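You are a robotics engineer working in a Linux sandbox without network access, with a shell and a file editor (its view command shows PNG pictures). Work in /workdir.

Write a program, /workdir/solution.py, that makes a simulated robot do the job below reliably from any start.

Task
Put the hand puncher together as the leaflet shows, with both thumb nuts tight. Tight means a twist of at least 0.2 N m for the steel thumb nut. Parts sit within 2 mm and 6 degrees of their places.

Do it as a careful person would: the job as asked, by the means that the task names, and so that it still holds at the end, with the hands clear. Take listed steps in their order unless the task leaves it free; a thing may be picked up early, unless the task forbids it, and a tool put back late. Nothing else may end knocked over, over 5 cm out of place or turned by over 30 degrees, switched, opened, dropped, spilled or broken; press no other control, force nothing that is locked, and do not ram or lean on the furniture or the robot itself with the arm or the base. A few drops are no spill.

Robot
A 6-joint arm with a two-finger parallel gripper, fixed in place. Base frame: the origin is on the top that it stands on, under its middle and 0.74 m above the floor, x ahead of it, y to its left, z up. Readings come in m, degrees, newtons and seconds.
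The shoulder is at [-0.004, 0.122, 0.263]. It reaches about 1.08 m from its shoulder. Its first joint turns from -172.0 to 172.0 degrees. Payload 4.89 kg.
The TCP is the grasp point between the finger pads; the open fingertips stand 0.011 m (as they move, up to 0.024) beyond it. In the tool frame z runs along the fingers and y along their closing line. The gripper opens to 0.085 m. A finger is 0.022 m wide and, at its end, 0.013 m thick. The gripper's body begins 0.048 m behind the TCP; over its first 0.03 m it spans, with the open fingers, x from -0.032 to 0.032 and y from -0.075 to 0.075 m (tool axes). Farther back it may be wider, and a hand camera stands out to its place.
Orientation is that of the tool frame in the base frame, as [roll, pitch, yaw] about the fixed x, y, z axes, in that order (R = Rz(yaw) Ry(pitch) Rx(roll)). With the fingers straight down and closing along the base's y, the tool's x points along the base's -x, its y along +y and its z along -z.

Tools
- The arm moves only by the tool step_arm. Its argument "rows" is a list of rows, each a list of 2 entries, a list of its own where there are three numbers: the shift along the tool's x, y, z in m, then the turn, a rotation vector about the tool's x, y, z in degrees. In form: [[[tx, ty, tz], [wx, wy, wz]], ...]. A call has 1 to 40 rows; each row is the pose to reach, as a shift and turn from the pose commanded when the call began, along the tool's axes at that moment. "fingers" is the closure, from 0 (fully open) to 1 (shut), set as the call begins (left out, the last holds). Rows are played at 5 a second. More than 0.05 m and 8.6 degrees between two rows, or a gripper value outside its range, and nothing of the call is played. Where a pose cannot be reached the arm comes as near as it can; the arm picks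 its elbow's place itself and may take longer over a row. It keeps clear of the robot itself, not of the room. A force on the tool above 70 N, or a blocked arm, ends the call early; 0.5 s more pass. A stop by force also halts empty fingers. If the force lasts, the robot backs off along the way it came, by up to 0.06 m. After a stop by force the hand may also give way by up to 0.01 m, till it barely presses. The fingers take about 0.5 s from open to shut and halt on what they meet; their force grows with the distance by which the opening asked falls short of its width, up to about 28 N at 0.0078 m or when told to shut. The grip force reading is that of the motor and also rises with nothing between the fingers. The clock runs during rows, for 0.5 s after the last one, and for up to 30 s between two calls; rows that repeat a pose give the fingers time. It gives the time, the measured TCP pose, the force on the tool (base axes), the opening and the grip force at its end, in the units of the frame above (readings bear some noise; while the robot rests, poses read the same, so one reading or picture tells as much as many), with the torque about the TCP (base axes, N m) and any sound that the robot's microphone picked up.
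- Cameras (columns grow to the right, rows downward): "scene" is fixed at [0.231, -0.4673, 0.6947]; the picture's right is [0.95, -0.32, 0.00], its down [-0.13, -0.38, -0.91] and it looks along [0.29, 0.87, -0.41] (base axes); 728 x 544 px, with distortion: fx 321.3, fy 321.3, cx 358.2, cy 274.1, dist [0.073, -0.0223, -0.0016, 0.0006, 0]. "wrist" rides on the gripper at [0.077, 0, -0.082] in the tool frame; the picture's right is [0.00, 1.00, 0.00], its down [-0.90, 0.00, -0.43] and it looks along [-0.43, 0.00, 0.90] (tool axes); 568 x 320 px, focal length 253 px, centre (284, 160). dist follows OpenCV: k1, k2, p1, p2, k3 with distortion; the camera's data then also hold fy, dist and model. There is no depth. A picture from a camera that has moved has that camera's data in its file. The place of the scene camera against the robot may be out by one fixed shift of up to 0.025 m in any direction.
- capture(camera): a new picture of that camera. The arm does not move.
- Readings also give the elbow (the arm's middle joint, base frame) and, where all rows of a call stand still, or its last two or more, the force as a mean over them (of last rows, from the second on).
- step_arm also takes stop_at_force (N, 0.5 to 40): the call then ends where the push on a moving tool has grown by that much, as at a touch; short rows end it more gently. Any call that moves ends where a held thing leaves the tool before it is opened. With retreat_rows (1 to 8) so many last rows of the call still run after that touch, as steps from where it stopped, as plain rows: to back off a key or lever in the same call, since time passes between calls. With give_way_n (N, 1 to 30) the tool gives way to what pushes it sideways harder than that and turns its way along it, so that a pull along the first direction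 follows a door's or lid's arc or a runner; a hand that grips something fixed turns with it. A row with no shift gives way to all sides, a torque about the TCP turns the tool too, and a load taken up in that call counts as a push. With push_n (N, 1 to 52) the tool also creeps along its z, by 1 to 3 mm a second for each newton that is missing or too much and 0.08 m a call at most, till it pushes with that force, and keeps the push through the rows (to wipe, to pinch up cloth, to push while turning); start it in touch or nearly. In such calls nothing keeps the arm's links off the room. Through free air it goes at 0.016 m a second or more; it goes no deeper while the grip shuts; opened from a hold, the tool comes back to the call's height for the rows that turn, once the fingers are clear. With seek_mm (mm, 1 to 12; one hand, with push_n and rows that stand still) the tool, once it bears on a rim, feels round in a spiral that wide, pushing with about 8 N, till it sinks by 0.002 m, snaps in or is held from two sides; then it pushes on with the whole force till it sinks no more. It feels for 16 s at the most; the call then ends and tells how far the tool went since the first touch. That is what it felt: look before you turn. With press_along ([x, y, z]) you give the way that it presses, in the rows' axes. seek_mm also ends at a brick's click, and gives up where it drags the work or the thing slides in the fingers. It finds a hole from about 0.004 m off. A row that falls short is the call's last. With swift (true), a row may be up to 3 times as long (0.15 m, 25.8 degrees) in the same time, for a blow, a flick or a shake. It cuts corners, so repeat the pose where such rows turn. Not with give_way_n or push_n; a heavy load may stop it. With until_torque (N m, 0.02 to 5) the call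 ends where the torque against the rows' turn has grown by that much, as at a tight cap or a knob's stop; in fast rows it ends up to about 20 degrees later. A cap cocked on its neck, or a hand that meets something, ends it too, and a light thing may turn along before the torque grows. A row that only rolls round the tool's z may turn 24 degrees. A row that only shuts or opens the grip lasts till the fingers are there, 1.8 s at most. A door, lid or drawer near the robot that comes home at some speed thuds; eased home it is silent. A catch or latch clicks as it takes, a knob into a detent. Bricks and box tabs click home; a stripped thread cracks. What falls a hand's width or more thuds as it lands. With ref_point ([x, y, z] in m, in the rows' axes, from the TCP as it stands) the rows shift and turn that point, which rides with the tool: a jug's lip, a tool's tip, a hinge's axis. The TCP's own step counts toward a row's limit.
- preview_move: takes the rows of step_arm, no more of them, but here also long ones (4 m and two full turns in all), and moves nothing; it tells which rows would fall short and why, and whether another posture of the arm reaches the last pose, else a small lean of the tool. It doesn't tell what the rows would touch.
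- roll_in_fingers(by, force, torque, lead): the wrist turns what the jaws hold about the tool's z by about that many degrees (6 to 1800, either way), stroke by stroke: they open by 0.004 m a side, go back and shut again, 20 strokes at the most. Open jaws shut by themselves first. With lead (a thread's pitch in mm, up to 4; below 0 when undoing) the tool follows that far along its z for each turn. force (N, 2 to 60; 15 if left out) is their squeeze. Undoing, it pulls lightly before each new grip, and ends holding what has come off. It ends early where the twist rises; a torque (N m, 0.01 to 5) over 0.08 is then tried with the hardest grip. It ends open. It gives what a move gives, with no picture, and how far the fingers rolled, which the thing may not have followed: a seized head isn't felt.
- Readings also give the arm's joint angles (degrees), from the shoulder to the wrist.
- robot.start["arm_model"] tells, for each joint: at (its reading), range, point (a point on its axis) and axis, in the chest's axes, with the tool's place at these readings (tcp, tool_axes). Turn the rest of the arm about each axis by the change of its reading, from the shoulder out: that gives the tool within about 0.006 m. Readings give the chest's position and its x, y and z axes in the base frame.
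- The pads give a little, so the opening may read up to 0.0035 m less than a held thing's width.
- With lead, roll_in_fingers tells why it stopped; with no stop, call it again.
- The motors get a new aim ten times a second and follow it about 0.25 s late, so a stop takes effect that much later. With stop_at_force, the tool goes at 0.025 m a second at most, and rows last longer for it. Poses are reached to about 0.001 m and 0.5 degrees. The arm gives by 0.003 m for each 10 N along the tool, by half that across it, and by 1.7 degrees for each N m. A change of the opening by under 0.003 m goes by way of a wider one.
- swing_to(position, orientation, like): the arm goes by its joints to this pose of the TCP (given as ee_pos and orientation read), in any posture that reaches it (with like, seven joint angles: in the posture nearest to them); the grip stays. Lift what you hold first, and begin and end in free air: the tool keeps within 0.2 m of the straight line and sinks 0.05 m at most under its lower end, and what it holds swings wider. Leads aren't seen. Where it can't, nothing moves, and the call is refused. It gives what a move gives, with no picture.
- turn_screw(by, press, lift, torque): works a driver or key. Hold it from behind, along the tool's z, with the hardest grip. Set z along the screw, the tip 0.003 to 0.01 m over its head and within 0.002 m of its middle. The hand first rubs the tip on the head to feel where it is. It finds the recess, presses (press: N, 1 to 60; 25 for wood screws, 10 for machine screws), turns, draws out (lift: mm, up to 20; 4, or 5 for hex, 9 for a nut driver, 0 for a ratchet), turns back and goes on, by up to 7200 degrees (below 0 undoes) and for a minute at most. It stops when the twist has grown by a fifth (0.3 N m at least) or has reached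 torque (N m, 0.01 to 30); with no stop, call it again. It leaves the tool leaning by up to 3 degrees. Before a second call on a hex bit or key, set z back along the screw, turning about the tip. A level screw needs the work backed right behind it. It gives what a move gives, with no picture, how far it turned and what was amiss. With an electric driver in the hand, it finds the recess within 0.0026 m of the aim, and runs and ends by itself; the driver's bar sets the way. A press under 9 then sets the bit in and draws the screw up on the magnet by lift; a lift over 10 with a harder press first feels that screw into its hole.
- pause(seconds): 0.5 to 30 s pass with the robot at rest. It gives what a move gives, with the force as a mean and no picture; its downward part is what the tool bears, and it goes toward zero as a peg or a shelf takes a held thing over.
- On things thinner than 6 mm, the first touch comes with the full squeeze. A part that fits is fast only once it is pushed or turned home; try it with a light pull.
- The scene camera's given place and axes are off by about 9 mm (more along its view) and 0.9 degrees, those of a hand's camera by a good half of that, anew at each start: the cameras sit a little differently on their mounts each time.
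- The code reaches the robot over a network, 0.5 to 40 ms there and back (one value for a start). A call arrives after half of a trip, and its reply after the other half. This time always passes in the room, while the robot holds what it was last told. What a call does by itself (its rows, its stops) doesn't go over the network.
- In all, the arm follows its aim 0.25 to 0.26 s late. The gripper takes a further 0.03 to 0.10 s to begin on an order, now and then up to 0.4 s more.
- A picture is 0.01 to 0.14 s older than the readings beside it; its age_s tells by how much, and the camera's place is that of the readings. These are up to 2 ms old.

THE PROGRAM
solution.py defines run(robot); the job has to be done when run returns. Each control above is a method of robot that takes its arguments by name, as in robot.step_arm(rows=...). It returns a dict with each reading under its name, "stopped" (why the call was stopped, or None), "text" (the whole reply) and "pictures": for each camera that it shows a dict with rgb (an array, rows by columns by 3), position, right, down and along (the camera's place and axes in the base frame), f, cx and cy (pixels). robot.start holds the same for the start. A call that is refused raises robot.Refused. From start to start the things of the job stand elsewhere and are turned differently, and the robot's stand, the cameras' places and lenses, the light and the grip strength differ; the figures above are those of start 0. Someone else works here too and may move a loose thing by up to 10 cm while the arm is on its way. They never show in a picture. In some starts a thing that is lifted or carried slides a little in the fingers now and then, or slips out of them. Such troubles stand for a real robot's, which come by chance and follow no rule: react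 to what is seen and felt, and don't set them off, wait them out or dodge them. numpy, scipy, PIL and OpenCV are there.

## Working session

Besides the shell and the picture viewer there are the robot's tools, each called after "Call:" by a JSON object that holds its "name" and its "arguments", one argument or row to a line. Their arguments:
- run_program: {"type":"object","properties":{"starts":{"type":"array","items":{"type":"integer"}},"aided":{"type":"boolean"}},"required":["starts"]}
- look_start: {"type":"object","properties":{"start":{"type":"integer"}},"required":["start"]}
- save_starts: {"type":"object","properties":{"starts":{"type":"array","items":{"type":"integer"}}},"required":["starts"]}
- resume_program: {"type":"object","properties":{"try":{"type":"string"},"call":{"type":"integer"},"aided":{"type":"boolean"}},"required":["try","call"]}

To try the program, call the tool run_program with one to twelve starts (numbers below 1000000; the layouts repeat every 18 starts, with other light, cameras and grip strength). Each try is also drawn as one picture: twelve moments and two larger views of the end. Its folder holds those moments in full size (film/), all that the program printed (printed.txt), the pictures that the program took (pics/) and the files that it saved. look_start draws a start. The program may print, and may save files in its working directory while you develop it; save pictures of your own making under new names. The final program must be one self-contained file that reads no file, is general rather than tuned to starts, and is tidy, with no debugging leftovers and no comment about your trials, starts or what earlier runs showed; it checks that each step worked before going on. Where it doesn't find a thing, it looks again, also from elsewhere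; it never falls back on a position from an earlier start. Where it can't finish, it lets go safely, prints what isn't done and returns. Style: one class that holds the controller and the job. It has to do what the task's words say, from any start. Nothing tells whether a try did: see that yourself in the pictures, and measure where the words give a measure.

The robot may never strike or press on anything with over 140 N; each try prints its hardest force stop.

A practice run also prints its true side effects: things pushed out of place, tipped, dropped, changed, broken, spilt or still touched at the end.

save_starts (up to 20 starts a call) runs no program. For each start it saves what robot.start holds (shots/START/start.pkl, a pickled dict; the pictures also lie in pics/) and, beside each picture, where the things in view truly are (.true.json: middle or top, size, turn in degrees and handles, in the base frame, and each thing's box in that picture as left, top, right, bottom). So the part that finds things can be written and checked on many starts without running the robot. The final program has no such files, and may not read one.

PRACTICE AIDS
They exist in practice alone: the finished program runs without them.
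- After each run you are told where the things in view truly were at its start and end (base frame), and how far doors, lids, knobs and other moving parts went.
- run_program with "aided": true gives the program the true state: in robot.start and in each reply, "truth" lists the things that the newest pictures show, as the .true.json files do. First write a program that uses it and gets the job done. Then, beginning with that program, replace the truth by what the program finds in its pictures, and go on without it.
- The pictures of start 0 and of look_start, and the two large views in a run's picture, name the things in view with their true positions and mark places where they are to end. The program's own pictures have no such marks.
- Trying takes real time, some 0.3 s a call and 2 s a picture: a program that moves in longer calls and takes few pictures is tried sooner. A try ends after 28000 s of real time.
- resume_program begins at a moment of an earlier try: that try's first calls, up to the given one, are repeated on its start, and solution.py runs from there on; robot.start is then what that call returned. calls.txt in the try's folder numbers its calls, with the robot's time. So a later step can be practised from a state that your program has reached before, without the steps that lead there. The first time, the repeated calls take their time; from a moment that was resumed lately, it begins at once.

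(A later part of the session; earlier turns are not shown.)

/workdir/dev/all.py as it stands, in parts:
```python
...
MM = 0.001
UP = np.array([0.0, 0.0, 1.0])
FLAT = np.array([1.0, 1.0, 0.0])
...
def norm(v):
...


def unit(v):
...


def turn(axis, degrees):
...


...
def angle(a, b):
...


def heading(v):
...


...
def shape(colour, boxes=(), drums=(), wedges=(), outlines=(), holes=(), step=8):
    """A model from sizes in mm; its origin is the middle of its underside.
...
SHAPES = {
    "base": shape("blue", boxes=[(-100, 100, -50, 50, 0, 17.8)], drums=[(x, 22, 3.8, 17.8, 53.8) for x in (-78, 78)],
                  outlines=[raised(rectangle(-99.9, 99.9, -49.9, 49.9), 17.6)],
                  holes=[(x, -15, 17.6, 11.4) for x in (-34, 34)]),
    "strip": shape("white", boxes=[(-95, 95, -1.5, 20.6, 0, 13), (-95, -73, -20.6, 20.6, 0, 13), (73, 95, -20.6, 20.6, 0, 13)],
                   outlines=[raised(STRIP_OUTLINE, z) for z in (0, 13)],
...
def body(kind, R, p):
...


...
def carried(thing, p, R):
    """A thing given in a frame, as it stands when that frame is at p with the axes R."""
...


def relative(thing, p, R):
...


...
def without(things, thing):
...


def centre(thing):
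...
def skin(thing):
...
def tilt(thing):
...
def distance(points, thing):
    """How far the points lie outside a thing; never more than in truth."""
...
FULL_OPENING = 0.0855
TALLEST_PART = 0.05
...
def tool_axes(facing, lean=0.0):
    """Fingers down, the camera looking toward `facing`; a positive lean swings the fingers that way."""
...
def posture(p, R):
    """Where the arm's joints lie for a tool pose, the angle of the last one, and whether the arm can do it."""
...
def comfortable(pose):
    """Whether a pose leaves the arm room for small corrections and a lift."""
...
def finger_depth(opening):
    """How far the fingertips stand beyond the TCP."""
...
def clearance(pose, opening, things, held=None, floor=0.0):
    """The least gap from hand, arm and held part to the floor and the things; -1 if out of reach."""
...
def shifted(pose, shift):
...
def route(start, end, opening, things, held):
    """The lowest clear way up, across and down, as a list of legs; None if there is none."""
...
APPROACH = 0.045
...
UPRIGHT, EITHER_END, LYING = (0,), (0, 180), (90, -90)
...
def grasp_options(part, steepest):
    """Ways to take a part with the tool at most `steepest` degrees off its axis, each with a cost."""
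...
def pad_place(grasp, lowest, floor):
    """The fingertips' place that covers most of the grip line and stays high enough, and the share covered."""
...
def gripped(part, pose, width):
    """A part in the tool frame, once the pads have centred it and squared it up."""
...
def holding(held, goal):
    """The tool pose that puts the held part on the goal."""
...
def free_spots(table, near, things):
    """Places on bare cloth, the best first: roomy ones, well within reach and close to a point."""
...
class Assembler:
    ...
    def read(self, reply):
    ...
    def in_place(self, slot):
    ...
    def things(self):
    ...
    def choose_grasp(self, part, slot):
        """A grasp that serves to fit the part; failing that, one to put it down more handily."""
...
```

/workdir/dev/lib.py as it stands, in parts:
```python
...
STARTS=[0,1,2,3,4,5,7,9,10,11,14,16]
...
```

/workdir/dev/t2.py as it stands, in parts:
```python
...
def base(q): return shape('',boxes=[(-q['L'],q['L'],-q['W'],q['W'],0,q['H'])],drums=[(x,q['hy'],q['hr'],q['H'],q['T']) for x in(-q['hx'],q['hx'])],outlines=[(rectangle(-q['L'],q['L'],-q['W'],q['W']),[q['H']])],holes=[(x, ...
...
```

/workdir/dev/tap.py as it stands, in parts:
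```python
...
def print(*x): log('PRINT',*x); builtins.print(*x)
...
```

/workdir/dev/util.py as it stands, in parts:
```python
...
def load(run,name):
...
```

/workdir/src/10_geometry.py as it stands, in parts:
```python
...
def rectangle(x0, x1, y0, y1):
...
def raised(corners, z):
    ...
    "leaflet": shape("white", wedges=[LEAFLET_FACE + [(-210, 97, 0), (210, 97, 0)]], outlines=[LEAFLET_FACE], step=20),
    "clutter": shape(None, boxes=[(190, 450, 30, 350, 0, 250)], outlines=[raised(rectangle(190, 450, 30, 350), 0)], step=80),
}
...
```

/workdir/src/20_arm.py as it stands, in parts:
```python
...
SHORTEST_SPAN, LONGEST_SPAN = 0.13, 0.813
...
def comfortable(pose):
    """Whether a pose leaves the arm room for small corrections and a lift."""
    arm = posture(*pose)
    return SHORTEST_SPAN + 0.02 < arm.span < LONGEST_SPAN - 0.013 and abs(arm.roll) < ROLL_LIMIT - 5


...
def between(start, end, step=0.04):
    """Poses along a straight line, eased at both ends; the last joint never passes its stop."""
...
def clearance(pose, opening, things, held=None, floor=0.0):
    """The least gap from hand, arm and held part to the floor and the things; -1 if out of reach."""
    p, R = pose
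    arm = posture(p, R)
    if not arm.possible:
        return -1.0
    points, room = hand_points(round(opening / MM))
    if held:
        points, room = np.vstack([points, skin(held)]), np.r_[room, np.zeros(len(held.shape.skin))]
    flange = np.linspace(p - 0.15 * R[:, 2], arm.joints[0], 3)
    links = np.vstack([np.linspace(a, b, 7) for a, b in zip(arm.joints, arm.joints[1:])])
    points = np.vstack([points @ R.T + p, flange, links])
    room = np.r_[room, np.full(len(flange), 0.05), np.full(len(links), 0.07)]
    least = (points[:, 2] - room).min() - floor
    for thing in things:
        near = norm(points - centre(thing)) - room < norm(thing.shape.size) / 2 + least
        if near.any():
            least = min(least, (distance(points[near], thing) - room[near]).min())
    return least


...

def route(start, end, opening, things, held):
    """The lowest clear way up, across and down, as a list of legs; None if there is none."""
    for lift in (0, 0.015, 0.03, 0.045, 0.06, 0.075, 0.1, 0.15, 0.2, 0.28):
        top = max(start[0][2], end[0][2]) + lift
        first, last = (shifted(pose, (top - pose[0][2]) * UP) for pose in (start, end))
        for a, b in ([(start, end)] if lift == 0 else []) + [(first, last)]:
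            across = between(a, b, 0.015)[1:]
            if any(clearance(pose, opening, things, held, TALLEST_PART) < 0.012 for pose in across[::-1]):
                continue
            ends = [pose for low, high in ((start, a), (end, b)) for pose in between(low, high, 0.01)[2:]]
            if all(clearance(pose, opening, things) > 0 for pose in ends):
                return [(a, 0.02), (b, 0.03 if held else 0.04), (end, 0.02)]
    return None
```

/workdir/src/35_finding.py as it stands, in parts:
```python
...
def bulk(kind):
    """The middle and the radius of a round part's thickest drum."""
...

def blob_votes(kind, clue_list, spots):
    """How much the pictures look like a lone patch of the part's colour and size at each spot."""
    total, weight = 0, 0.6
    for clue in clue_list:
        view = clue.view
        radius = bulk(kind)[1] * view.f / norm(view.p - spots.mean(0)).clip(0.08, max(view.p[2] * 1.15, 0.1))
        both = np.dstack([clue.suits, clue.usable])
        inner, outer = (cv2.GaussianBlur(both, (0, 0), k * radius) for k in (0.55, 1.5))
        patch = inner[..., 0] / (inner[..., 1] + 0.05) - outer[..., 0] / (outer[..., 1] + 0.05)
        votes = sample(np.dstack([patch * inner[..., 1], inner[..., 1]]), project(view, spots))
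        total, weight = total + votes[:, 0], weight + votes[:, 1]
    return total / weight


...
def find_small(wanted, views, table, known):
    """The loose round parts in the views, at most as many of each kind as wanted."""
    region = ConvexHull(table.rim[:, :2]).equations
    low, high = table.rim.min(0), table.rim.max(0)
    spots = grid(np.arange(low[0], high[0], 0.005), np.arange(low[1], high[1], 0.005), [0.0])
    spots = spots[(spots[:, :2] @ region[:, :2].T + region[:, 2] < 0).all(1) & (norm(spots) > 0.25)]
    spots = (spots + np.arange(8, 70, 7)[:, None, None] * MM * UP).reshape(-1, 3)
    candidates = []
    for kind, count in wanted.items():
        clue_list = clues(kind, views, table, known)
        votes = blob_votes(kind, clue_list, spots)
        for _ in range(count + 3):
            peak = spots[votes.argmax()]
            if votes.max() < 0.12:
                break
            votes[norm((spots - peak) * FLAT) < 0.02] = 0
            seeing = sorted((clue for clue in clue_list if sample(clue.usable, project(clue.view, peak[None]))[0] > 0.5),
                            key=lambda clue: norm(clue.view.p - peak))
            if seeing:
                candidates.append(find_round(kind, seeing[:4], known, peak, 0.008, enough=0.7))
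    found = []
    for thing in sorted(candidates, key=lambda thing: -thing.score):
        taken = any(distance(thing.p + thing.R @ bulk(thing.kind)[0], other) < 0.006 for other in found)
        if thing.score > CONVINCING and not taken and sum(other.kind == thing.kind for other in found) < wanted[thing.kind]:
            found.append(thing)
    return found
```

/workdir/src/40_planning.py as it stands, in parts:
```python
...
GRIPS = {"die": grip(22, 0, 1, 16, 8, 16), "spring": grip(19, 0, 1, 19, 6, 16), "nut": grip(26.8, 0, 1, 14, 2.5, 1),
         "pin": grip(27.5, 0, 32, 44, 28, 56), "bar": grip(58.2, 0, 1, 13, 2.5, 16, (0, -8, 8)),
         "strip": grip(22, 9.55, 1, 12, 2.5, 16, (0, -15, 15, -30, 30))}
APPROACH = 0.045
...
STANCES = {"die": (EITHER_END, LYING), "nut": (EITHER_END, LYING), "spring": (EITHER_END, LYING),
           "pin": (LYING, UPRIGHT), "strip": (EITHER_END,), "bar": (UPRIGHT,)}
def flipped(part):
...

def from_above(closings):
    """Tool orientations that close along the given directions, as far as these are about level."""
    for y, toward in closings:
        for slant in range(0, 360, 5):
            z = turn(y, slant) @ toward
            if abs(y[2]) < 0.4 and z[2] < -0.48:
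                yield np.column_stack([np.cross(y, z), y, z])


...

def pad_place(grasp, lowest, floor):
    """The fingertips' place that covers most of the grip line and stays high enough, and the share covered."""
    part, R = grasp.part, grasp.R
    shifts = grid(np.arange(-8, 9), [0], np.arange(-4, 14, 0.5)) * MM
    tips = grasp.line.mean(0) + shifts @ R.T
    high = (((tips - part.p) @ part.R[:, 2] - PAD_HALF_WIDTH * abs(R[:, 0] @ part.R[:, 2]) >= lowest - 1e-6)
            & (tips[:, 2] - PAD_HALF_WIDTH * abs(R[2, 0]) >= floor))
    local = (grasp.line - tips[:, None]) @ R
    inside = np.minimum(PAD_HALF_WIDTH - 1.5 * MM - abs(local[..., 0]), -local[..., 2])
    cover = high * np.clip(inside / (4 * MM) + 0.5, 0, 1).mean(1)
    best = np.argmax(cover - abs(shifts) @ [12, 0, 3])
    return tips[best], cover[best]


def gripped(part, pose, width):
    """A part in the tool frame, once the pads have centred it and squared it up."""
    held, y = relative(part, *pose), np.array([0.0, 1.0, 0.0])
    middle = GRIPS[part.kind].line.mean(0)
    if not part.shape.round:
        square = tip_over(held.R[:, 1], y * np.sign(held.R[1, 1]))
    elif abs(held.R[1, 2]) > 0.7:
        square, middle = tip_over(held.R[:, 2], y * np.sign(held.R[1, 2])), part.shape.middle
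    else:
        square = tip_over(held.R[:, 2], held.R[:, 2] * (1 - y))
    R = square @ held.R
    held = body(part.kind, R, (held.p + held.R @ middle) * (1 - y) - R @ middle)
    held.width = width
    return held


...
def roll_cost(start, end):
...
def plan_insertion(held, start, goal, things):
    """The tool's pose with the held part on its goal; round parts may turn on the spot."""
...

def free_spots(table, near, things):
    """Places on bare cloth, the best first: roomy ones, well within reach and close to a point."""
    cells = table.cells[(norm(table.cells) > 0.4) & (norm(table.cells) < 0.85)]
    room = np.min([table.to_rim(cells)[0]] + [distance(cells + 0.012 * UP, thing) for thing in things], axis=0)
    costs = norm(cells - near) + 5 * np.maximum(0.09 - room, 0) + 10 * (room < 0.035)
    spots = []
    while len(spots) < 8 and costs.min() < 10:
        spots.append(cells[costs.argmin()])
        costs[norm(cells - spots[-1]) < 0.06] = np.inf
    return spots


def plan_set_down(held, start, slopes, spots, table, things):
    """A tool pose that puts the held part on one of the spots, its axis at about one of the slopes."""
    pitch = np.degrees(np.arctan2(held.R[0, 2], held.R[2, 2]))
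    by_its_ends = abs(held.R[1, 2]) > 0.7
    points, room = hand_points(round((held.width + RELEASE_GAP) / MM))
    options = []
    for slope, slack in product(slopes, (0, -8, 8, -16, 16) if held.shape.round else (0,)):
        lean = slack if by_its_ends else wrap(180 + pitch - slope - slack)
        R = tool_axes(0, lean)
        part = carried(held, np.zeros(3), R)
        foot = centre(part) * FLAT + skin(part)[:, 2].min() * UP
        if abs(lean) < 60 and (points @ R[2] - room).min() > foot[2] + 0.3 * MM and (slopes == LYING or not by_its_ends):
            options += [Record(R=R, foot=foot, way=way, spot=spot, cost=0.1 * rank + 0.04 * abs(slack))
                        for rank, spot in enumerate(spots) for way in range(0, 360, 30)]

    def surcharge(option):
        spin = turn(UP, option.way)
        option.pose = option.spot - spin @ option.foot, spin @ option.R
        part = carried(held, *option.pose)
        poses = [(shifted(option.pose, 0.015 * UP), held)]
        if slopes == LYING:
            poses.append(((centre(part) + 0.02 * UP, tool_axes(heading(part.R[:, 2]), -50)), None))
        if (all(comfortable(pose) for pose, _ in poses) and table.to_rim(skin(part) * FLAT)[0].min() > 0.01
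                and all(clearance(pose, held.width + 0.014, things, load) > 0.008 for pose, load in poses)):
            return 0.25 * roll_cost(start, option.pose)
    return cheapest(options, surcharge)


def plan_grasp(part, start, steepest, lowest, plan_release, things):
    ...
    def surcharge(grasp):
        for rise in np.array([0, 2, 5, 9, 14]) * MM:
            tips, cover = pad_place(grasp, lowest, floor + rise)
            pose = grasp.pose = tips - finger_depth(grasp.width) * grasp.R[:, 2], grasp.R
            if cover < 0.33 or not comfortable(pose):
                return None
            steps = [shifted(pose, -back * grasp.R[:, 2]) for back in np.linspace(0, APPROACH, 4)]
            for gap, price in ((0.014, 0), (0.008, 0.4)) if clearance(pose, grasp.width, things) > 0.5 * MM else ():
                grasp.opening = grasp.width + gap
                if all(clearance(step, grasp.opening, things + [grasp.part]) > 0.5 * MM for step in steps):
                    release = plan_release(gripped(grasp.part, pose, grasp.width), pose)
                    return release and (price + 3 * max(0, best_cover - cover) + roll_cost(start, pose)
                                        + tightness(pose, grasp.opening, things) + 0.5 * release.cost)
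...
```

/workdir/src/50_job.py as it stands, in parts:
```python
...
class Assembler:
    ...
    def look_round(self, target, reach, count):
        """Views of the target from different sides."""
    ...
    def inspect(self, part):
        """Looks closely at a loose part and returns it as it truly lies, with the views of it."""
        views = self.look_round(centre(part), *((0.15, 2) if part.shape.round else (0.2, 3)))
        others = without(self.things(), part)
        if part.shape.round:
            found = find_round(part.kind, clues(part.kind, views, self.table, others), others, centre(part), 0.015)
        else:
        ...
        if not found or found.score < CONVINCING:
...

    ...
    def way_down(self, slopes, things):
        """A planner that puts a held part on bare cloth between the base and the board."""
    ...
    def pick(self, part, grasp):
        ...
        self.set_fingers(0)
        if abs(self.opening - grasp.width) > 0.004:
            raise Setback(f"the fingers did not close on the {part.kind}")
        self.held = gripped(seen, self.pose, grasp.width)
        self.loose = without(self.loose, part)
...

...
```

```bash
cd /workdir/dev; python3 - <<'E'
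s=open('t11.py').read()
s=s.replace("    out=[]\n","    pickle.dump({k:v for k,v in vars(a).items() if k not in('robot','look_at')},open(f'st{s}.pkl','wb'))\n    continue\n    out=[]\n")
open('t11a.py','w').write(s)
E
(python3 t11a.py 0 1 2 3 4 5 > o1.txt 2>&1 &  sleep 2; python3 t11a.py 7 9 10 11 14 16 > o2.txt 2>&1; wait)
cat >> lib.py <<'E'
class Fake:
    Refused=KeyError
    start=dict(ee_pos=[.6,0,.15],orientation=[180,0,180],opening=.085,stopped=None)
def restore(path):
    a=Assembler(Fake()); d=pickle.load(open(path,'rb')); vars(a).update(d)
    for t in a.loose+a.scenery+a.slots+[a.base]: t.shape=SHAPES[t.kind]
    return a
def blame(pose,opening,things,held=None):
    return ' '.join('%s %.1f'%(n,1000*c) for n,c in [('table',clearance(pose,opening,[],held))]+[(t.kind,clearance(pose,opening,[t],held,-1)) for t in things] if c<.004)
E
cat > t13.py <<'E'
from lib import *
for s,kind in ((3,'die'),(9,'die'),(9,'bar'),(16,'bar')):
    a=restore(f'st{s}.pkl'); part=max((p for p in a.loose if p.kind==kind),key=lambda p:norm(p.p)); others=without(a.things(),part)
    print(s,kind,part.p,part.R[:,2],heading(part.R[:,0]),'heading',heading(part.p)); n=0; cnt=Counter()
    for g in sorted(grasp_options(part,180),key=lambda g:g.cost):
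        tips,cover=pad_place(g,-1,skin(part)[:,2].min()+.0015); pose=tips-finger_depth(g.width)*g.R[:,2],g.R
        if not comfortable(pose): cnt['span' if posture(*pose).span>.8 else 'roll']+=1; continue
        n+=1
        if n<7: print('  lean %.0f xz %.2f yz %.2f roll %.0f cover %.2f'%(angle(g.R[:,2],-UP),g.R[2,0],g.R[2,1],posture(*pose).roll,cover),blame(pose,g.width+.008,others),'|',blame(shifted(pose,-APPROACH*g.R[:,2]),g.width+.008,others))
    print(n,cnt)
for s in (2,11):
    a=restore(f'st{s}.pkl'); a.slots[0].filled=a.slots[1].filled=True
    part=body('strip',np.eye(3),[.6,0,0])
    for g in grasp_options(part,1):
        tips,cover=pad_place(g,.0025,.0015); pose=tips-finger_depth(g.width)*g.R[:,2],g.R
        p=holding(gripped(part,pose,g.width),a.in_place(a.slots[2])); print(s,'%.0f'%posture(*p).roll,comfortable(p),blame(p,.03,a.things()))
E
python3 t13.py
```

```text
3 die [ 1.113  0.048 -0.   ] [-0.  0.  1.] 5.2364820956549095e-05 heading 2.452486937276379
  lean 50 xz -0.77 yz -0.00 roll -4 cover 0.78 table -3.7 board -6.3 strip 0.4 | die 0.1
  lean 50 xz -0.77 yz -0.00 roll -16 cover 0.78 table -3.7 board -6.3 strip -8.3 | strip 3.3
  lean 50 xz 0.77 yz 0.00 roll 164 cover 0.78 table 2.8 board -2.8 | 
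  lean 55 xz -0.82 yz -0.00 roll -3 cover 0.76 table -15.1 board -28.5 strip -9.5 bar -10.5 die 0.9 pin 3.7 | board -2.7 die -5.3
  lean 55 xz -0.82 yz -0.00 roll -15 cover 0.76 table -15.1 board -26.0 strip -9.2 bar -8.0 nut 0.3 | board 0.1 strip -11.3
  lean 55 xz 0.82 yz 0.00 roll 165 cover 0.76 table 3.0 board -26.0 strip -7.0 bar -8.0 nut 0.3 | board 0.1
8 Counter({'span': 588, 'roll': 4})
9 die [ 0.932 -0.556  0.011] [ 0.552 -0.834 -0.002] 33.52895368557691 heading -30.803569053371117
  lean 61 xz 0.84 yz -0.26 roll -158 cover 0.96 table -17.6 board -58.6 strip -33.5 bar -37.0 spring -5.2 nut 0.4 pin -9.5 | board -36.7 strip -0.7 bar 0.6 spring -15.1 nut -10.4 pin -3.0
  lean 61 xz -0.84 yz 0.26 roll 22 cover 0.96 table -31.1 board -58.6 strip -33.5 bar -37.0 spring -5.2 nut 0.4 pin -9.5 | table -9.3 board -36.7 strip -0.7 bar 0.6 spring -15.1 nut -10.4 pin -3.0
  lean 56 xz 0.79 yz -0.26 roll -158 cover 0.94 table -5.3 board -35.8 strip -16.8 bar -25.6 spring -2.9 pin -12.1 | board -10.8 strip 1.2 bar -2.0 pin -11.7
  lean 56 xz -0.79 yz 0.26 roll 22 cover 0.94 table -19.9 board -35.8 strip -16.8 bar -25.6 spring -2.9 pin -12.1 | board -10.8 strip 1.2 bar -2.0 pin -11.7
  lean 52 xz 0.74 yz -0.26 roll -158 cover 0.92 table -5.5 board -14.1 strip -10.4 bar -6.6 pin -5.6 | strip 1.6
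  lean 52 xz -0.74 yz 0.26 roll 22 cover 0.92 table -8.8 board -14.1 strip -10.4 bar -6.6 pin -5.6 | strip 1.6
20 Counter({'span': 330})
9 bar [ 0.73  -0.593  0.008] [-0.146 -0.142  0.979] -41.8633642943915 heading -39.08278030764858
  lean 12 xz -0.01 yz 0.20 roll -12 cover 1.00 table -0.1 leaflet -6.1 clutter -13.5 | 
  lean 13 xz -0.10 yz 0.20 roll -11 cover 1.00 table -1.1 leaflet -12.7 clutter -12.7 | leaflet 2.2 clutter 2.9
  lean 16 xz -0.18 yz 0.20 roll -10 cover 1.00 table -1.9 leaflet -20.1 clutter -14.7 | leaflet -5.6 clutter -3.7
  lean 20 xz -0.27 yz 0.20 roll -9 cover 1.00 table -2.7 leaflet -28.0 clutter -23.3 | leaflet -14.1 clutter -13.2
  lean 24 xz -0.35 yz 0.20 roll -8 cover 1.00 table -3.4 leaflet -36.6 board 3.6 clutter -24.4 | leaflet -23.3 clutter -25.3
  lean 12 xz -0.01 yz 0.20 roll -12 cover 1.00 table -0.3 leaflet -6.8 clutter -10.8 | 
37 Counter({'span': 70, 'roll': 37})
16 bar [ 0.879 -0.626  0.009] [-0. -0.  1.] 165.10708545174202 heading -35.43409482754523
  lean 40 xz -0.64 yz 0.00 roll -28 cover 0.80 leaflet -52.9 board 3.2 clutter -43.1 | leaflet -50.3 clutter -42.0
  lean 40 xz 0.64 yz -0.00 roll 152 cover 0.80 leaflet -52.9 board 3.2 clutter -43.1 | leaflet -50.3 clutter -42.0
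  lean 45 xz 0.71 yz -0.00 roll 153 cover 0.77 leaflet -72.7 board 3.0 clutter -45.1 | leaflet -72.8 clutter -52.3
  lean 45 xz -0.71 yz 0.00 roll -27 cover 0.77 leaflet -72.7 board 3.0 clutter -45.1 | leaflet -72.8 clutter -52.3
  lean 50 xz -0.77 yz 0.00 roll -25 cover 0.80 table 1.4 leaflet -91.7 board 2.8 clutter -52.2 spring 3.9 pin -0.9 | leaflet -94.7 clutter -63.2
  lean 50 xz 0.77 yz -0.00 roll 155 cover 0.80 leaflet -91.7 board 2.8 clutter -52.2 pin -0.9 | leaflet -94.7 clutter -63.2
28 Counter({'span': 122})
2 7 True base 3.2
2 7 True base 3.2 die 1.2
2 7 True base 3.2 die 1.2
2 8 True base 3.2 die -1.6
2 7 True base 3.2 die -1.6
2 -173 False table -1000.0 leaflet -1000.0 board -1000.0 clutter -1000.0 strip -1000.0 bar -1000.0 spring -1000.0 spring -1000.0 die -1000.0 die -1000.0 nut -1000.0 nut -1000.0 pin -1000.0 pin -1000.0 base -1000.0 die -1000.0 die -1000.0
2 -173 False table -1000.0 leaflet -1000.0 board -1000.0 clutter -1000.0 strip -1000.0 bar -1000.0 spring -1000.0 spring -1000.0 die -1000.0 die -1000.0 nut -1000.0 nut -1000.0 pin -1000.0 pin -1000.0 base -1000.0 die -1000.0 die -1000.0
2 -173 False table -1000.0 leaflet -1000.0 board -1000.0 clutter -1000.0 strip -1000.0 bar -1000.0 spring -1000.0 spring -1000.0 die -1000.0 die -1000.0 nut -1000.0 nut -1000.0 pin -1000.0 pin -1000.0 base -1000.0 die -1000.0 die -1000.0
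2 -172 False table -1000.0 leaflet -1000.0 board -1000.0 clutter -1000.0 strip -1000.0 bar -1000.0 spring -1000.0 spring -1000.0 die -1000.0 die -1000.0 nut -1000.0 nut -1000.0 pin -1000.0 pin -1000.0 base -1000.0 die -1000.0 die -1000.0
2 -173 False table -1000.0 leaflet -1000.0 board -1000.0 clutter -1000.0 strip -1000.0 bar -1000.0 spring -1000.0 spring -1000.0 die -1000.0 die -1000.0 nut -1000.0 nut -1000.0 pin -1000.0 pin -1000.0 base -1000.0 die -1000.0 die -1000.0
11 -177 False table -1000.0 leaflet -1000.0 board -1000.0 clutter -1000.0 strip -1000.0 bar -1000.0 spring -1000.0 spring -1000.0 die -1000.0 die -1000.0 pin -1000.0 nut -1000.0 pin -1000.0 nut -1000.0 base -1000.0 die -1000.0 die -1000.0
11 -177 False table -1000.0 leaflet -1000.0 board -1000.0 clutter -1000.0 strip -1000.0 bar -1000.0 spring -1000.0 spring -1000.0 die -1000.0 die -1000.0 pin -1000.0 nut -1000.0 pin -1000.0 nut -1000.0 base -1000.0 die -1000.0 die -1000.0
11 -177 False table -1000.0 leaflet -1000.0 board -1000.0 clutter -1000.0 strip -1000.0 bar -1000.0 spring -1000.0 spring -1000.0 die -1000.0 die -1000.0 pin -1000.0 nut -1000.0 pin -1000.0 nut -1000.0 base -1000.0 die -1000.0 die -1000.0
11 -177 False table -1000.0 leaflet -1000.0 board -1000.0 clutter -1000.0 strip -1000.0 bar -1000.0 spring -1000.0 spring -1000.0 die -1000.0 die -1000.0 pin -1000.0 nut -1000.0 pin -1000.0 nut -1000.0 base -1000.0 die -1000.0 die -1000.0
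11 -177 False table -1000.0 leaflet -1000.0 board -1000.0 clutter -1000.0 strip -1000.0 bar -1000.0 spring -1000.0 spring -1000.0 die -1000.0 die -1000.0 pin -1000.0 nut -1000.0 pin -1000.0 nut -1000.0 base -1000.0 die -1000.0 die -1000.0
11 3 True base 3.2
11 3 True base 3.2 die 1.2
11 3 True base 3.2 die 1.2
11 3 True base 3.2 die -1.6
11 3 True base 3.2 die -1.6
```

```bash
cd /workdir; python3 - <<'E'
def sub(path, old, new):
    s=open(path).read(); assert s.count(old)==1,(path,old,s.count(old)); open(path,'w').write(s.replace(old,new))
sub('src/20_arm.py',"LONGEST_SPAN - 0.013","LONGEST_SPAN - 0.005")
sub('src/40_planning.py',"for slant in range(0, 360, 5):","for slant in range(0, 360, 3):")
E
cd dev; cat > t13.py <<'E'
from lib import *
for s,kind in ((3,'die'),(7,'die'),(9,'die')):
    a=restore(f'st{s}.pkl'); part=max((p for p in a.loose if p.kind==kind),key=lambda p:norm(p.p)); others=without(a.things(),part)
    print(s,kind,part.p,part.R[:,2],'in board frame',relative(part,a.scenery[1].p,a.scenery[1].R).p); n=0; cnt=Counter(); L=[]
    for g in sorted(grasp_options(part,180),key=lambda g:g.cost):
      for rise in (0,.002,.005):
        tips,cover=pad_place(g,-1,skin(part)[:,2].min()+.0015+rise); pose=tips-finger_depth(g.width)*g.R[:,2],g.R
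        if not comfortable(pose): cnt['span' if posture(*pose).span>.8 else 'roll']+=1; continue
        L.append((-clearance(pose,g.width+.008,others),'  lean %.0f rise %.0f xz %.2f yz %.2f roll %.0f span %.3f cover %.2f '%(angle(g.R[:,2],-UP),rise*1000,g.R[2,0],g.R[2,1],posture(*pose).roll,posture(*pose).span,cover)+blame(pose,g.width+.008,others)+'|'+blame(shifted(pose,-APPROACH*g.R[:,2]),g.width+.008,others)))
    print(cnt); print('\n'.join(l for _,l in sorted(L)[:7]))
    g,d=a.choose_grasp(part,a.slots[0]); print(g and (angle(g.R[:,2],-UP),d))
E
python3 t13.py
```

```text
3 die [ 1.113  0.048 -0.   ] [-0.  0.  1.] in board frame [-0.223 -0.038 -0.   ]
Counter({'span': 2855, 'roll': 19})
  lean 42 rise 5 xz 0.67 yz 0.00 roll 162 span 0.806 cover 0.38 |
  lean 48 rise 5 xz 0.74 yz 0.00 roll 163 span 0.797 cover 0.32 |
  lean 45 rise 5 xz 0.71 yz 0.00 roll 163 span 0.801 cover 0.37 |
  lean 42 rise 5 xz -0.67 yz -0.00 roll -4 span 0.805 cover 0.38 |
  lean 45 rise 2 xz 0.71 yz 0.00 roll 163 span 0.803 cover 0.63 |
  lean 51 rise 5 xz 0.78 yz 0.00 roll 150 span 0.808 cover 0.31 |
  lean 48 rise 2 xz 0.74 yz 0.00 roll 163 span 0.800 cover 0.64 |
(np.float64(42.00027998041264), False)
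7 die [ 1.113  0.06  -0.   ] [-0.  0.  1.] in board frame [-0.209 -0.042 -0.   ]
Counter({'span': 2863, 'roll': 20})
  lean 42 rise 5 xz -0.67 yz -0.00 roll -4 span 0.806 cover 0.38 |
  lean 42 rise 5 xz -0.67 yz -0.00 roll -17 span 0.807 cover 0.38 |
  lean 42 rise 5 xz 0.67 yz 0.00 roll 163 span 0.807 cover 0.38 |
  lean 48 rise 5 xz 0.74 yz 0.00 roll 164 span 0.798 cover 0.32 |
  lean 45 rise 5 xz 0.71 yz 0.00 roll 163 span 0.803 cover 0.37 |
  lean 45 rise 2 xz 0.71 yz 0.00 roll 163 span 0.804 cover 0.63 |
  lean 48 rise 2 xz 0.74 yz 0.00 roll 164 span 0.801 cover 0.64 |
(np.float64(45.00024590009906), False)
9 die [ 0.932 -0.556  0.011] [ 0.552 -0.834 -0.002] in board frame [-0.163 -0.055  0.011]
Counter({'span': 1552, 'roll': 4})
  lean 42 rise 5 xz -0.67 yz 0.00 roll 15 span 0.807 cover 0.39 |
  lean 42 rise 5 xz -0.67 yz 0.00 roll 15 span 0.807 cover 0.39 |
  lean 42 rise 5 xz 0.67 yz -0.00 roll -165 span 0.807 cover 0.39 |
  lean 42 rise 5 xz 0.67 yz -0.00 roll -165 span 0.807 cover 0.39 |
  lean 45 rise 5 xz 0.71 yz -0.00 roll -166 span 0.804 cover 0.39 |
  lean 45 rise 5 xz 0.71 yz -0.00 roll -166 span 0.804 cover 0.39 |
  lean 45 rise 5 xz -0.71 yz 0.00 roll 14 span 0.804 cover 0.39 board 3.4|
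(np.float64(38.90109970901782), False)
```

```bash
cd /workdir; python3 - <<'E'
def sub(path, old, new):
    s=open(path).read(); assert s.count(old)==1,(path,old,s.count(old)); open(path,'w').write(s.replace(old,new))
p='src/40_planning.py'
s=open(p).read()
i=s.index('def from_above('); j=s.index('def pad_place(')
s=s[:i]+'''def closings(part, freely):
    """The lines along which the fingers may close on a part, as (direction, width, price).

    Freely, a round part may also be taken by its ends, and a long one askew.
    """
    width, axis = GRIPS[part.kind].width, part.R[:, 2]
    if part.shape.round:
        level = unit(np.cross(UP, axis)) if tilt(part) % 179 > 1 else part.R[:, 0]
        lines = [(turn(axis, a) @ level, width, 0) for a in range(0, 180, 15)]
        lines += [(axis, part.shape.size[2], 3)] * freely
    else:
        lines = [(part.R[:, 1], width, 0)]
        for skew in (0, -10, 10, -20, 20) * freely:
            slope = np.tan(np.radians(abs(skew)))
            lines.append((turn(UP, skew) @ unit(part.R[:, 1] * FLAT), width * np.hypot(1, slope) + 0.022 * slope, 1 + 8 * slope))
    return [(side * y, width, price) for y, width, price in lines for side in (1, -1) if abs(y[2]) < 0.4]


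def grasp_options(part, steepest):
    """Ways to take a part with the tool at most `steepest` degrees off its axis, each with a cost."""
    spec = GRIPS[part.kind]
    variants = [part, flipped(part)] if part.kind != "pin" and tilt(part) > 70 else [part]
    for variant, (y, width, price) in product(variants, closings(part, steepest > 90)):
        axis = variant.R[:, 2]
        by_its_ends = abs(y @ axis) > 0.7
        toward = UP if by_its_ends else axis
        for z in Rotation.from_rotvec(np.outer(range(0, 360, 3), y), degrees=True).apply(unit(y * (y @ toward) - toward)):
            slant = angle(z, -axis)
            if z[2] > -0.48 or slant > steepest:
                continue
            cost = price + 0.025 * slant + 0.008 * angle(z, -UP) + 3 * abs(y[2])
            line = centre(part) + np.linspace(-6, 6, 12)[:, None] * MM * z if by_its_ends else spec.line @ variant.R.T + variant.p
            for offset in spec.offsets if steepest > 90 else spec.offsets[:3]:
                yield Record(part=variant, R=np.column_stack([np.cross(y, z), y, z]), width=width,
                             line=line + offset * variant.R[:, 0], cost=cost + 30 * abs(offset))


'''+s[j:]
open(p,'w').write(s)
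sub(p,'16, (0, -8, 8)),','16, (0, -8, 8, -25, 25)),')
sub(p,'16, (0, -15, 15, -30, 30))}','16, (0, -12, 12, -30, 30, -50, 50))}')
sub(p,'''    if not part.shape.round:
        square = tip_over''','''    if not part.shape.round and width > GRIPS[part.kind].width + 0.003:
        square = np.eye(3)
    elif not part.shape.round:
        square = tip_over''')
sub(p,'''    """A part in the tool frame, once the pads have centred it and squared it up."""''','''    """A part in the tool frame, once the pads have centred it and, if their gap tells so, squared it up."""''')
sub(p,'''            poses.append(((centre(part) + 0.02 * UP, tool_axes(heading(part.R[:, 2]), -50)), None))
''','''            poses.append(((centre(part) + 0.02 * UP, tool_axes(heading(part.R[:, 2]), -50)), None))
        elif not held.shape.round:
            poses += [((centre(part) + 0.04 * UP, tool_axes(option.way + way)), None) for way in (-25, 25, 155, 205)]
''')
sub(p,"grasp.opening = grasp.width + gap","grasp.opening = min(grasp.width + gap, FULL_OPENING)")
sub(p,'''    """A tool pose that puts the held part on one of the spots, its axis at about one of the slopes."""''','''    """A tool pose that puts the held part on one of the spots, its axis at about one of the slopes,
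    where it can be taken up again."""''')
j='src/50_job.py'
sub(j,"if abs(self.opening - grasp.width) > 0.004:","if not min(grasp.width, GRIPS[part.kind].width) - 0.004 < self.opening < grasp.width + 0.005:")
sub(j,"self.held = gripped(seen, self.pose, grasp.width)","self.held = gripped(seen, self.pose, self.opening)")
sub(j,"others, centre(part), 0.015)","others, thickest(part), 0.015)")
sub(j,"views = self.look_round(centre(part), *((0.15, 2) if part.shape.round else (0.2, 3)))","views = self.look_round(thickest(part), 0.15, 2) if part.shape.round else self.look_round(centre(part), 0.2, 3)")
f='src/35_finding.py'
sub(f,'''def blob_votes(''','''def thickest(part):
    return part.p + part.R @ bulk(part.kind)[0]


def blob_votes(''')
sub(f,"distance(thing.p + thing.R @ bulk(thing.kind)[0], other)","distance(thickest(thing), other)")
E
cd dev; cat > t14.py <<'E'
from lib import *
import time
for s in [int(a) for a in sys.argv[1:]] or STARTS:
    a=restore(f'st{s}.pkl'); out=[]
    for sl in a.slots:
        parts=sorted((p for p in a.loose if p.kind==sl.kind),key=lambda p:norm(p.p)); t0=time.time(); o=sl.kind+':'
        if not parts: out.append(o+'MISSING'); continue
        part=parts[0]
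        for k in range(4):
            g,d=a.choose_grasp(part,sl)
            if not g: o+='NONE'; break
            o+='%s%.0f/%.0f%s'%('D' if d else 'S',angle(g.R[:,2],-UP),angle(g.R[:,2],-g.part.R[:,2]),'' if g.width==GRIPS[sl.kind].width else 'w%.0f'%(g.width*1000)); a.loose=without(a.loose,part)
            held=gripped(g.part,g.pose,g.width)
            if not route(a.pose,shifted(g.pose,-APPROACH*g.R[:,2]),g.opening,a.things()+[part],None): o+='NOROUTE1'
            if d:
                pl=plan_insertion(held,g.pose,a.in_place(sl),a.things())
                if not route(g.pose,shifted(pl.pose,max(sl.depth+.008,.064-sl.p[2])*UP),held.width,a.things(),held): o+='NOROUTE2'
                break
            for slopes in STANCES[sl.kind]:
                pl=a.way_down(slopes,a.things())(held,g.pose)
                if pl: break
            if not route(g.pose,shifted(pl.pose,.03*UP),held.width,a.things(),held): o+='NOROUTE3'
            part=carried(held,*pl.pose); o+='>t%.0f '%tilt(part)
            if tilt(part)<30 or tilt(part)>150: part=body(part.kind,turn(UP,heading(part.R[:,0])),centre(part)*FLAT)
            a.loose.append(part)
        a.loose=without(a.loose,part); sl.filled=True; out.append(o+'(%.0f)'%(time.time()-t0))
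    print(s,' '.join(out),flush=True)
E
(python3 t14.py 0 1 2 3 4 5 > o1.txt 2>&1 &  sleep 2; python3 t14.py 7 9 10 11 14 16 > o2.txt 2>&1; wait); cat o1.txt o2.txt
```

```text
0 die:D9/9(7) die:S36/36>t0 D0/0(6) strip:D0/0(1) bar:D0/0NOROUTE1(1) nut:D0/0(2) nut:D0/0(1) spring:D0/0(1) spring:D0/0(1) pin:D49/6(1) pin:D3/3(2)
1 die:D0/0(2) die:S19/0>t0 D0/0(9) strip:S11/15>t0 D0/0(4) bar:S4/0>t0 D0/0(2) nut:D0/0(1) nut:D0/0(1) spring:D0/0(1) spring:D0/0(4) pin:D0/0(2) pin:S25/69>t90 D39/51NOROUTE1(6)
2 die:D0/0(2) die:D15/15(3) strip:S31/36>t0 S0/0>t0 S0/0>t0 S0/0>t0 (8) bar:S0/0>t0 S0/0>t0 S0/0>t0 S0/0>t0 (8) nut:D0/0(2) nut:D0/0(2) spring:D0/0(15) spring:D0/0(2) pin:D0/0(2) pin:D21/21(2)
3 die:D0/0(2) die:S42/42>t0 D0/0(5) strip:D0/0(1) bar:D0/0(1) nut:D0/0(2) nut:D0/0(2) spring:D0/0(2) spring:D0/0(5) pin:D0/0(2) pin:D0/0(2)
4 die:D0/0(1) die:D0/0(2) strip:D0/0(1) bar:D3/3NOROUTE1(1) nut:D0/0(2) nut:D0/0(2) spring:D0/0(2) spring:D15/15(2) pin:D0/0(2) pin:D0/0(2)
5 die:D3/3(8) die:D0/0(4) strip:S21/24>t0 D0/0(3) bar:S5/0>t0 D0/0(2) nut:D0/0(2) nut:D0/0(2) spring:D0/0(2) spring:D0/0(2) pin:D0/0(2) pin:D0/0(2)
7 die:S6/0>t0 D0/0(3) die:S45/45>t0 D0/0(5) strip:D6/6(1) bar:D0/0(1) nut:D0/0(1) nut:D0/0(2) spring:D0/0(2) spring:D0/0(2) pin:D0/0(2) pin:D0/0(2)
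9 die:S33/33>t0 D0/0(5) die:S39/51>t0 D0/0(4) strip:D0/0(1) bar:NONE(105) nut:S18/18>t0 D0/0(15) nut:D0/0(1) spring:D0/0(2) spring:D0/0(9) pin:D0/0(2) pin:D9/9(7)
10 die:D0/0(2) die:D0/0(2) strip:D0/0(1) bar:S6/0>t0 D0/0(2) nut:D0/0(1) nut:S36/36>t0 D0/0(5) spring:D0/0NOROUTE1(2) spring:D6/6(2) pin:D0/0(2) pin:D0/0(2)
11 die:S14/18>t0 D0/0(5) die:D0/0(2) strip:S0/0>t0 S0/0>t0 S0/0>t0 S0/0>t0 (9) bar:D0/0(1) nut:S36/36>t0 D0/0(5) nut:S45/3>t0 D0/0(2) spring:D0/0(2) spring:D0/0(2) pin:D0/0(2) pin:D0/0(2)
14 die:S26/72>t16 D0/0(5) die:D0/0(2) strip:S32/36w26>t1 D0/0(78) bar:D0/0(0) nut:D0/0(2) nut:D0/0(1) spring:D0/0(1) spring:S30/30>t0 D0/0(5) pin:D0/0(2) pin:D0/0(2)
16 die:D3/3(4) die:D0/0(1) strip:D15/15(1) bar:NONE(7) nut:D0/0(1) nut:S11/0>t0 D0/0(3) spring:D0/0(2) spring:D3/3(7) pin:D15/15(8) pin:S60/120>t90 D60/30(20)
```

```bash
cd /workdir/dev; cat > t13.py <<'E'
from lib import *
a=restore('st11.pkl'); a.slots[0].filled=a.slots[1].filled=True
part=[p for p in a.loose if p.kind=='strip'][0]; others=without(a.things(),part)
for g in grasp_options(part,1):
    tips,cover=pad_place(g,.0025,skin(part)[:,2].min()+.0015); pose=tips-finger_depth(g.width)*g.R[:,2],g.R
    p=holding(gripped(part,pose,g.width),a.in_place(a.slots[2])); print('pick roll %.0f'%posture(*pose).roll,'place %.0f'%posture(*p).roll,comfortable(p) and blame(p,.03,others))
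g,d=a.choose_grasp(part,a.slots[2]); held=gripped(g.part,g.pose,g.width); a.loose=without(a.loose,part); pl=a.way_down(EITHER_END,a.things())(held,g.pose); print(posture(*pl.pose).roll,pl.pose[0],pl.way)
for s,kind in ((9,'bar'),(16,'bar')):
    a=restore(f'st{s}.pkl'); part=max((p for p in a.loose if p.kind==kind),key=lambda p:norm(p.p)); others=without(a.things(),part)
    print(s,kind,part.p,part.R[:,2],'in leaflet frame',relative(part,a.scenery[0].p,a.scenery[0].R).p); n=0; cnt=Counter(); L=[]
    for g in sorted(grasp_options(part,180),key=lambda g:g.cost):
      for rise in (0.002,):
        tips,cover=pad_place(g,-1,skin(part)[:,2].min()+.0015+rise); pose=tips-finger_depth(g.width)*g.R[:,2],g.R
        if not comfortable(pose): cnt['span' if posture(*pose).span>.8 else 'roll']+=1; continue
        L.append((-clearance(pose,g.width+.008,others+[part]),g.cost,g,pose,cover))
    print(cnt)
    for _,c,g,pose,cover in sorted(L,key=lambda l:l[:2])[:6]: print('  c %.1f w %.0f lean %.0f yz %.2f roll %.0f span %.3f cover %.2f '%(c,g.width*1000,angle(g.R[:,2],-UP),g.R[2,1],posture(*pose).roll,posture(*pose).span,cover)+blame(pose,g.width+.008,others+[part])+'|'+blame(shifted(pose,-APPROACH*g.R[:,2]),g.width+.008,others))
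    _,c,g,pose,cover=min(L,key=lambda l:l[:2]); print(a.way_down(UPRIGHT,others)(gripped(g.part,pose,g.width),pose) is not None, np.array(free_spots(a.table,a.base.p+.2*unit(a.scenery[1].p-a.base.p),others))[:,:2].T)
for s,kind in ((0,'bar'),(10,'spring')):
    a=restore(f'st{s}.pkl'); part=min((p for p in a.loose if p.kind==kind),key=lambda p:norm(p.p)); g,d=a.choose_grasp(part,[x for x in a.slots if x.kind==kind][0]); end=shifted(g.pose,-APPROACH*g.R[:,2])
    for z in (0,.02,.04,.06,.1,.15,.2): print(s,z,blame(shifted(end,z*UP),g.opening,a.things()),'%.1f'%(1000*clearance(shifted(end,z*UP),g.opening,a.things(),None,TALLEST_PART)))
E
python3 t13.py
```

```text
pick roll 4 place -177 False
pick roll 4 place -177 False
pick roll 4 place -177 False
pick roll -176 place 3 base 3.2
pick roll -176 place 3 base 3.2 die 3.4
pick roll -176 place 3 base 3.2 die 3.4
-7.203898427912415 [ 0.388 -0.435  0.026] 300
9 bar [ 0.73  -0.593  0.008] [-0.146 -0.142  0.979] in leaflet frame [-0.074 -0.195  0.008]
Counter({'span': 1139, 'roll': 438})
  c 4.4 w 70 lean 0 yz 0.00 roll 12 span 0.793 cover 1.00 board 1.0 bar 3.0|
  c 5.0 w 70 lean 2 yz 0.00 roll -29 span 0.801 cover 1.00 board 0.9 bar 3.0|
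  c 5.0 w 70 lean 2 yz -0.00 roll 151 span 0.801 cover 1.00 board 0.9 bar 3.0|
  c 4.2 w 70 lean 0 yz 0.00 roll 11 span 0.785 cover 1.00 board 0.8 bar 3.0|
  c 4.5 w 70 lean 1 yz 0.00 roll -28 span 0.797 cover 1.00 board 0.8 bar 3.1|
  c 4.5 w 70 lean 1 yz -0.00 roll 152 span 0.797 cover 1.00 board 0.8 bar 3.1|
False [[ 0.66   0.535  0.67   0.595  0.405  0.535  0.635  0.48 ]
 [-0.295 -0.4   -0.235 -0.385 -0.29  -0.335 -0.185 -0.375]]
16 bar [ 0.879 -0.626  0.009] [-0. -0.  1.] in leaflet frame [-0.105 -0.266  0.009]
Counter({'span': 2025, 'roll': 43})
  c 5.8 w 70 lean 33 yz -0.00 roll -10 span 0.785 cover 0.67 leaflet -10.0 clutter -11.7 bar 3.5|leaflet 2.1 clutter -9.8
  c 5.2 w 70 lean 39 yz -0.00 roll -9 span 0.794 cover 0.68 leaflet -14.3 clutter -17.1 pin -1.6 bar 3.4|leaflet -4.8 clutter -6.9
  c 5.3 w 70 lean 36 yz -0.00 roll -10 span 0.793 cover 0.67 leaflet -9.8 clutter -15.6 bar 3.6|leaflet 1.0 clutter -4.8
  c 5.6 w 70 lean 27 yz -0.00 roll -11 span 0.801 cover 0.66 clutter -16.3 bar 2.2|clutter -3.9
  c 5.7 w 70 lean 30 yz -0.00 roll -11 span 0.793 cover 0.66 leaflet -1.5 clutter -17.2 bar 3.0|clutter -6.9
  c 5.2 w 70 lean 33 yz -0.00 roll -10 span 0.800 cover 0.67 leaflet -1.1 clutter -18.1 bar 3.5|clutter -2.1
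True [[ 0.71   0.645  0.595  0.535  0.765  0.475  0.45   0.675]
 [-0.325 -0.325 -0.36  -0.375 -0.29  -0.395 -0.34  -0.27 ]]
0 0  10.2
0 0.02  30.2
0 0.04  50.2
0 0.06  60.7
0 0.1 table -1000.0 leaflet -1000.0 board -1000.0 clutter -1000.0 strip -1000.0 bar -1000.0 spring -1000.0 spring -1000.0 die -1000.0 nut -1000.0 nut -1000.0 die -1000.0 pin -1000.0 pin -1000.0 base -1000.0 -1000.0
0 0.15 table -1000.0 leaflet -1000.0 board -1000.0 clutter -1000.0 strip -1000.0 bar -1000.0 spring -1000.0 spring -1000.0 die -1000.0 nut -1000.0 nut -1000.0 die -1000.0 pin -1000.0 pin -1000.0 base -1000.0 -1000.0
0 0.2 table -1000.0 leaflet -1000.0 board -1000.0 clutter -1000.0 strip -1000.0 bar -1000.0 spring -1000.0 spring -1000.0 die -1000.0 nut -1000.0 nut -1000.0 die -1000.0 pin -1000.0 pin -1000.0 base -1000.0 -1000.0
10 0  11.0
10 0.02  28.0
10 0.04  43.4
10 0.06  63.4
10 0.1 table -1000.0 leaflet -1000.0 board -1000.0 clutter -1000.0 strip -1000.0 bar -1000.0 die -1000.0 spring -1000.0 die -1000.0 spring -1000.0 nut -1000.0 nut -1000.0 pin -1000.0 pin -1000.0 base -1000.0 -1000.0
10 0.15 table -1000.0 leaflet -1000.0 board -1000.0 clutter -1000.0 strip -1000.0 bar -1000.0 die -1000.0 spring -1000.0 die -1000.0 spring -1000.0 nut -1000.0 nut -1000.0 pin -1000.0 pin -1000.0 base -1000.0 -1000.0
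10 0.2 table -1000.0 leaflet -1000.0 board -1000.0 clutter -1000.0 strip -1000.0 bar -1000.0 die -1000.0 spring -1000.0 die -1000.0 spring -1000.0 nut -1000.0 nut -1000.0 pin -1000.0 pin -1000.0 base -1000.0 -1000.0
```

```bash
cd /workdir; python3 - <<'E'
def sub(path, old, new):
    s=open(path).read(); assert s.count(old)==1,(path,old,s.count(old)); open(path,'w').write(s.replace(old,new))
p='src/40_planning.py'
sub(p,'''        elif not held.shape.round:
            poses += [((centre(part) + 0.04 * UP, tool_axes(option.way + way)), None) for way in (-25, 25, 155, 205)]
''','')
sub(p,'''            return 0.25 * roll_cost(start, option.pose)
''','''            one_grip_only = not held.shape.round and abs(posture(option.pose[0], tool_axes(option.way)).roll) % 150 < 30
            return 0.25 * roll_cost(start, option.pose) + one_grip_only
''')
sub(p,"(0, -10, 10, -20, 20) * freely","(0, -12, 12, -24, 24) * freely")
sub(p,'''def free_spots(table, near, things):
    """Places on bare cloth, the best first: roomy ones, well within reach and close to a point."""
    cells = table.cells[(norm(table.cells) > 0.4) & (norm(table.cells) < 0.85)]''','''def free_spots(table, near, things):
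    """Places on bare cloth, the best first: roomy ones, well within reach and close to a point."""
    cells = table.cells[(norm(table.cells) > 0.38) & (norm(table.cells) < 0.9)]''')
sub(p,"while len(spots) < 8 and","while len(spots) < 20 and")
sub(p,"spots[-1]) < 0.06]","spots[-1]) < 0.045]")
sub(p,"cost=0.1 * rank + 0.04","cost=0.06 * rank + 0.04")
a='src/20_arm.py'
sub(a,'''    links = np.vstack([np.linspace(a, b, 7) for a, b in zip(arm.joints, arm.joints[1:])])
    points = np.vstack([points @ R.T + p, flange, links])
    room = np.r_[room, np.full(len(flange), 0.05), np.full(len(links), 0.07)]
''','''    wrist = np.vstack([np.linspace(a, b, 5) for a, b in zip(arm.joints[:2], arm.joints[1:])])
    forearm = np.linspace(*arm.joints[2:], 12)
    points = np.vstack([points @ R.T + p, flange, wrist, forearm])
    room = np.r_[room, np.repeat([0.05, 0.068, 0.055], [len(flange), len(wrist), len(forearm)])]
''')
s=open(a).read(); i=s.index('def route(')
s=s[:i]+'''def lifted(pose, height):
    """The pose raised to a height, and drawn in as far as the arm's length demands."""
    p, R = shifted(pose, max(height - pose[0][2], 0) * UP)
    while p[2] > pose[0][2] and posture(p, R).span > LONGEST_SPAN - 0.002 and norm(p * FLAT) > 0.5:
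        p = p - 0.003 * unit(p * FLAT)
    return p, R


def route(start, end, opening, things, held):
    """The lowest clear way up, across and down, as a list of legs; None if there is none."""
    for height in (0, 0.08, 0.095, 0.11, 0.125, 0.14, 0.16, 0.19, 0.23, 0.28, 0.34, 0.42):
        a, b = lifted(start, height), lifted(end, height)
        if any(clearance(pose, opening, things, held, TALLEST_PART) < 0.012 for pose in between(a, b, 0.015)[::-1]):
            continue
        ends = [pose for low, high in ((start, a), (end, b)) for pose in between(low, high, 0.01)[2:]]
        if all(clearance(pose, opening, things) > 0 for pose in ends):
            return [(a, 0.02), (b, 0.03 if held else 0.04), (end, 0.02)]
    return None
'''
open(a,'w').write(s)
sub('src/10_geometry.py','boxes=[(190, 450, 30, 350, 0, 250)], outlines=[raised(rectangle(190, 450, 30, 350), 0)]','boxes=[(190, 420, 50, 350, 0, 245)], outlines=[raised(rectangle(190, 420, 50, 350), 0)]')
E
cd dev; (python3 t14.py 0 1 2 4 14 > o1.txt 2>&1 &  sleep 2; python3 t14.py  9 10 11 16 > o2.txt 2>&1; wait); cat o1.txt o2.txt
```

```text
0 die:D3/3(5) die:S36/36>t0 D0/0(6) strip:D0/0(1) bar:D0/0(1) nut:D0/0(2) nut:D0/0(2) spring:D0/0(2) spring:D0/0(1) pin:D49/6(1) pin:D3/3(2)
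1 die:D0/0(2) die:S19/0>t0 D0/0(8) strip:S11/15>t0 D0/0(3) bar:S4/0>t0 D0/0(2) nut:D0/0(1) nut:D0/0(2) spring:D0/0(2) spring:D0/0(4) pin:D0/0(2) pin:S25/69>t90 D39/51NOROUTE1(7)
2 die:D0/0(2) die:D15/15(3) strip:S31/36>t0 D0/0(3) bar:S0/0>t0 D0/0(3) nut:D0/0(2) nut:D0/0(2) spring:D0/0(18) spring:D0/0(2) pin:D0/0(2) pin:D21/21(2)
4 die:D0/0(1) die:D0/0(2) strip:D0/0(1) bar:D3/3(1) nut:D0/0(2) nut:D0/0(2) spring:D0/0(2) spring:D15/15(2) pin:D0/0(2) pin:D0/0(2)
14 die:S26/72>t16 D0/0(6) die:D0/0(2) strip:S32/36>t0 D0/0(28) bar:D0/0(0) nut:D0/0(2) nut:D0/0(1) spring:D0/0(2) spring:S30/30>t0 D0/0(9) pin:D0/0(4) pin:D0/0(3)
9 die:S33/33>t0 D0/0(5) die:S39/51>t0 D0/0(4) strip:D0/0(1) bar:S1/12>t0 D0/0(12) nut:S12/12>t0 D0/0(14) nut:D0/0(1) spring:D0/0(2) spring:D0/0(8) pin:D0/0(2) pin:D3/3(4)
10 die:D0/0(2) die:D0/0(2) strip:D0/0(1) bar:S6/0>t0 D0/0(3) nut:D0/0(2) nut:S36/36>t0 D0/0(5) spring:D0/0(2) spring:D6/6(2) pin:D0/0(2) pin:D0/0(2)
11 die:S17/15>t0 D0/0(5) die:D0/0(2) strip:S0/0>t0 D0/0(3) bar:D0/0(1) nut:S36/36>t0 D0/0(5) nut:S45/3>t0 D0/0(3) spring:D0/0(2) spring:D0/0(2) pin:D0/0(2) pin:D0/0(2)
16 die:D3/3(4) die:D0/0(2) strip:D15/15(1) bar:S33/33w74>t0 D0/0(9) nut:D0/0(2) nut:S11/0>t0 D0/0(4) spring:D0/0(3) spring:D0/0(2) pin:D9/9(6) pin:S60/120>t90 D60/30(15)
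```

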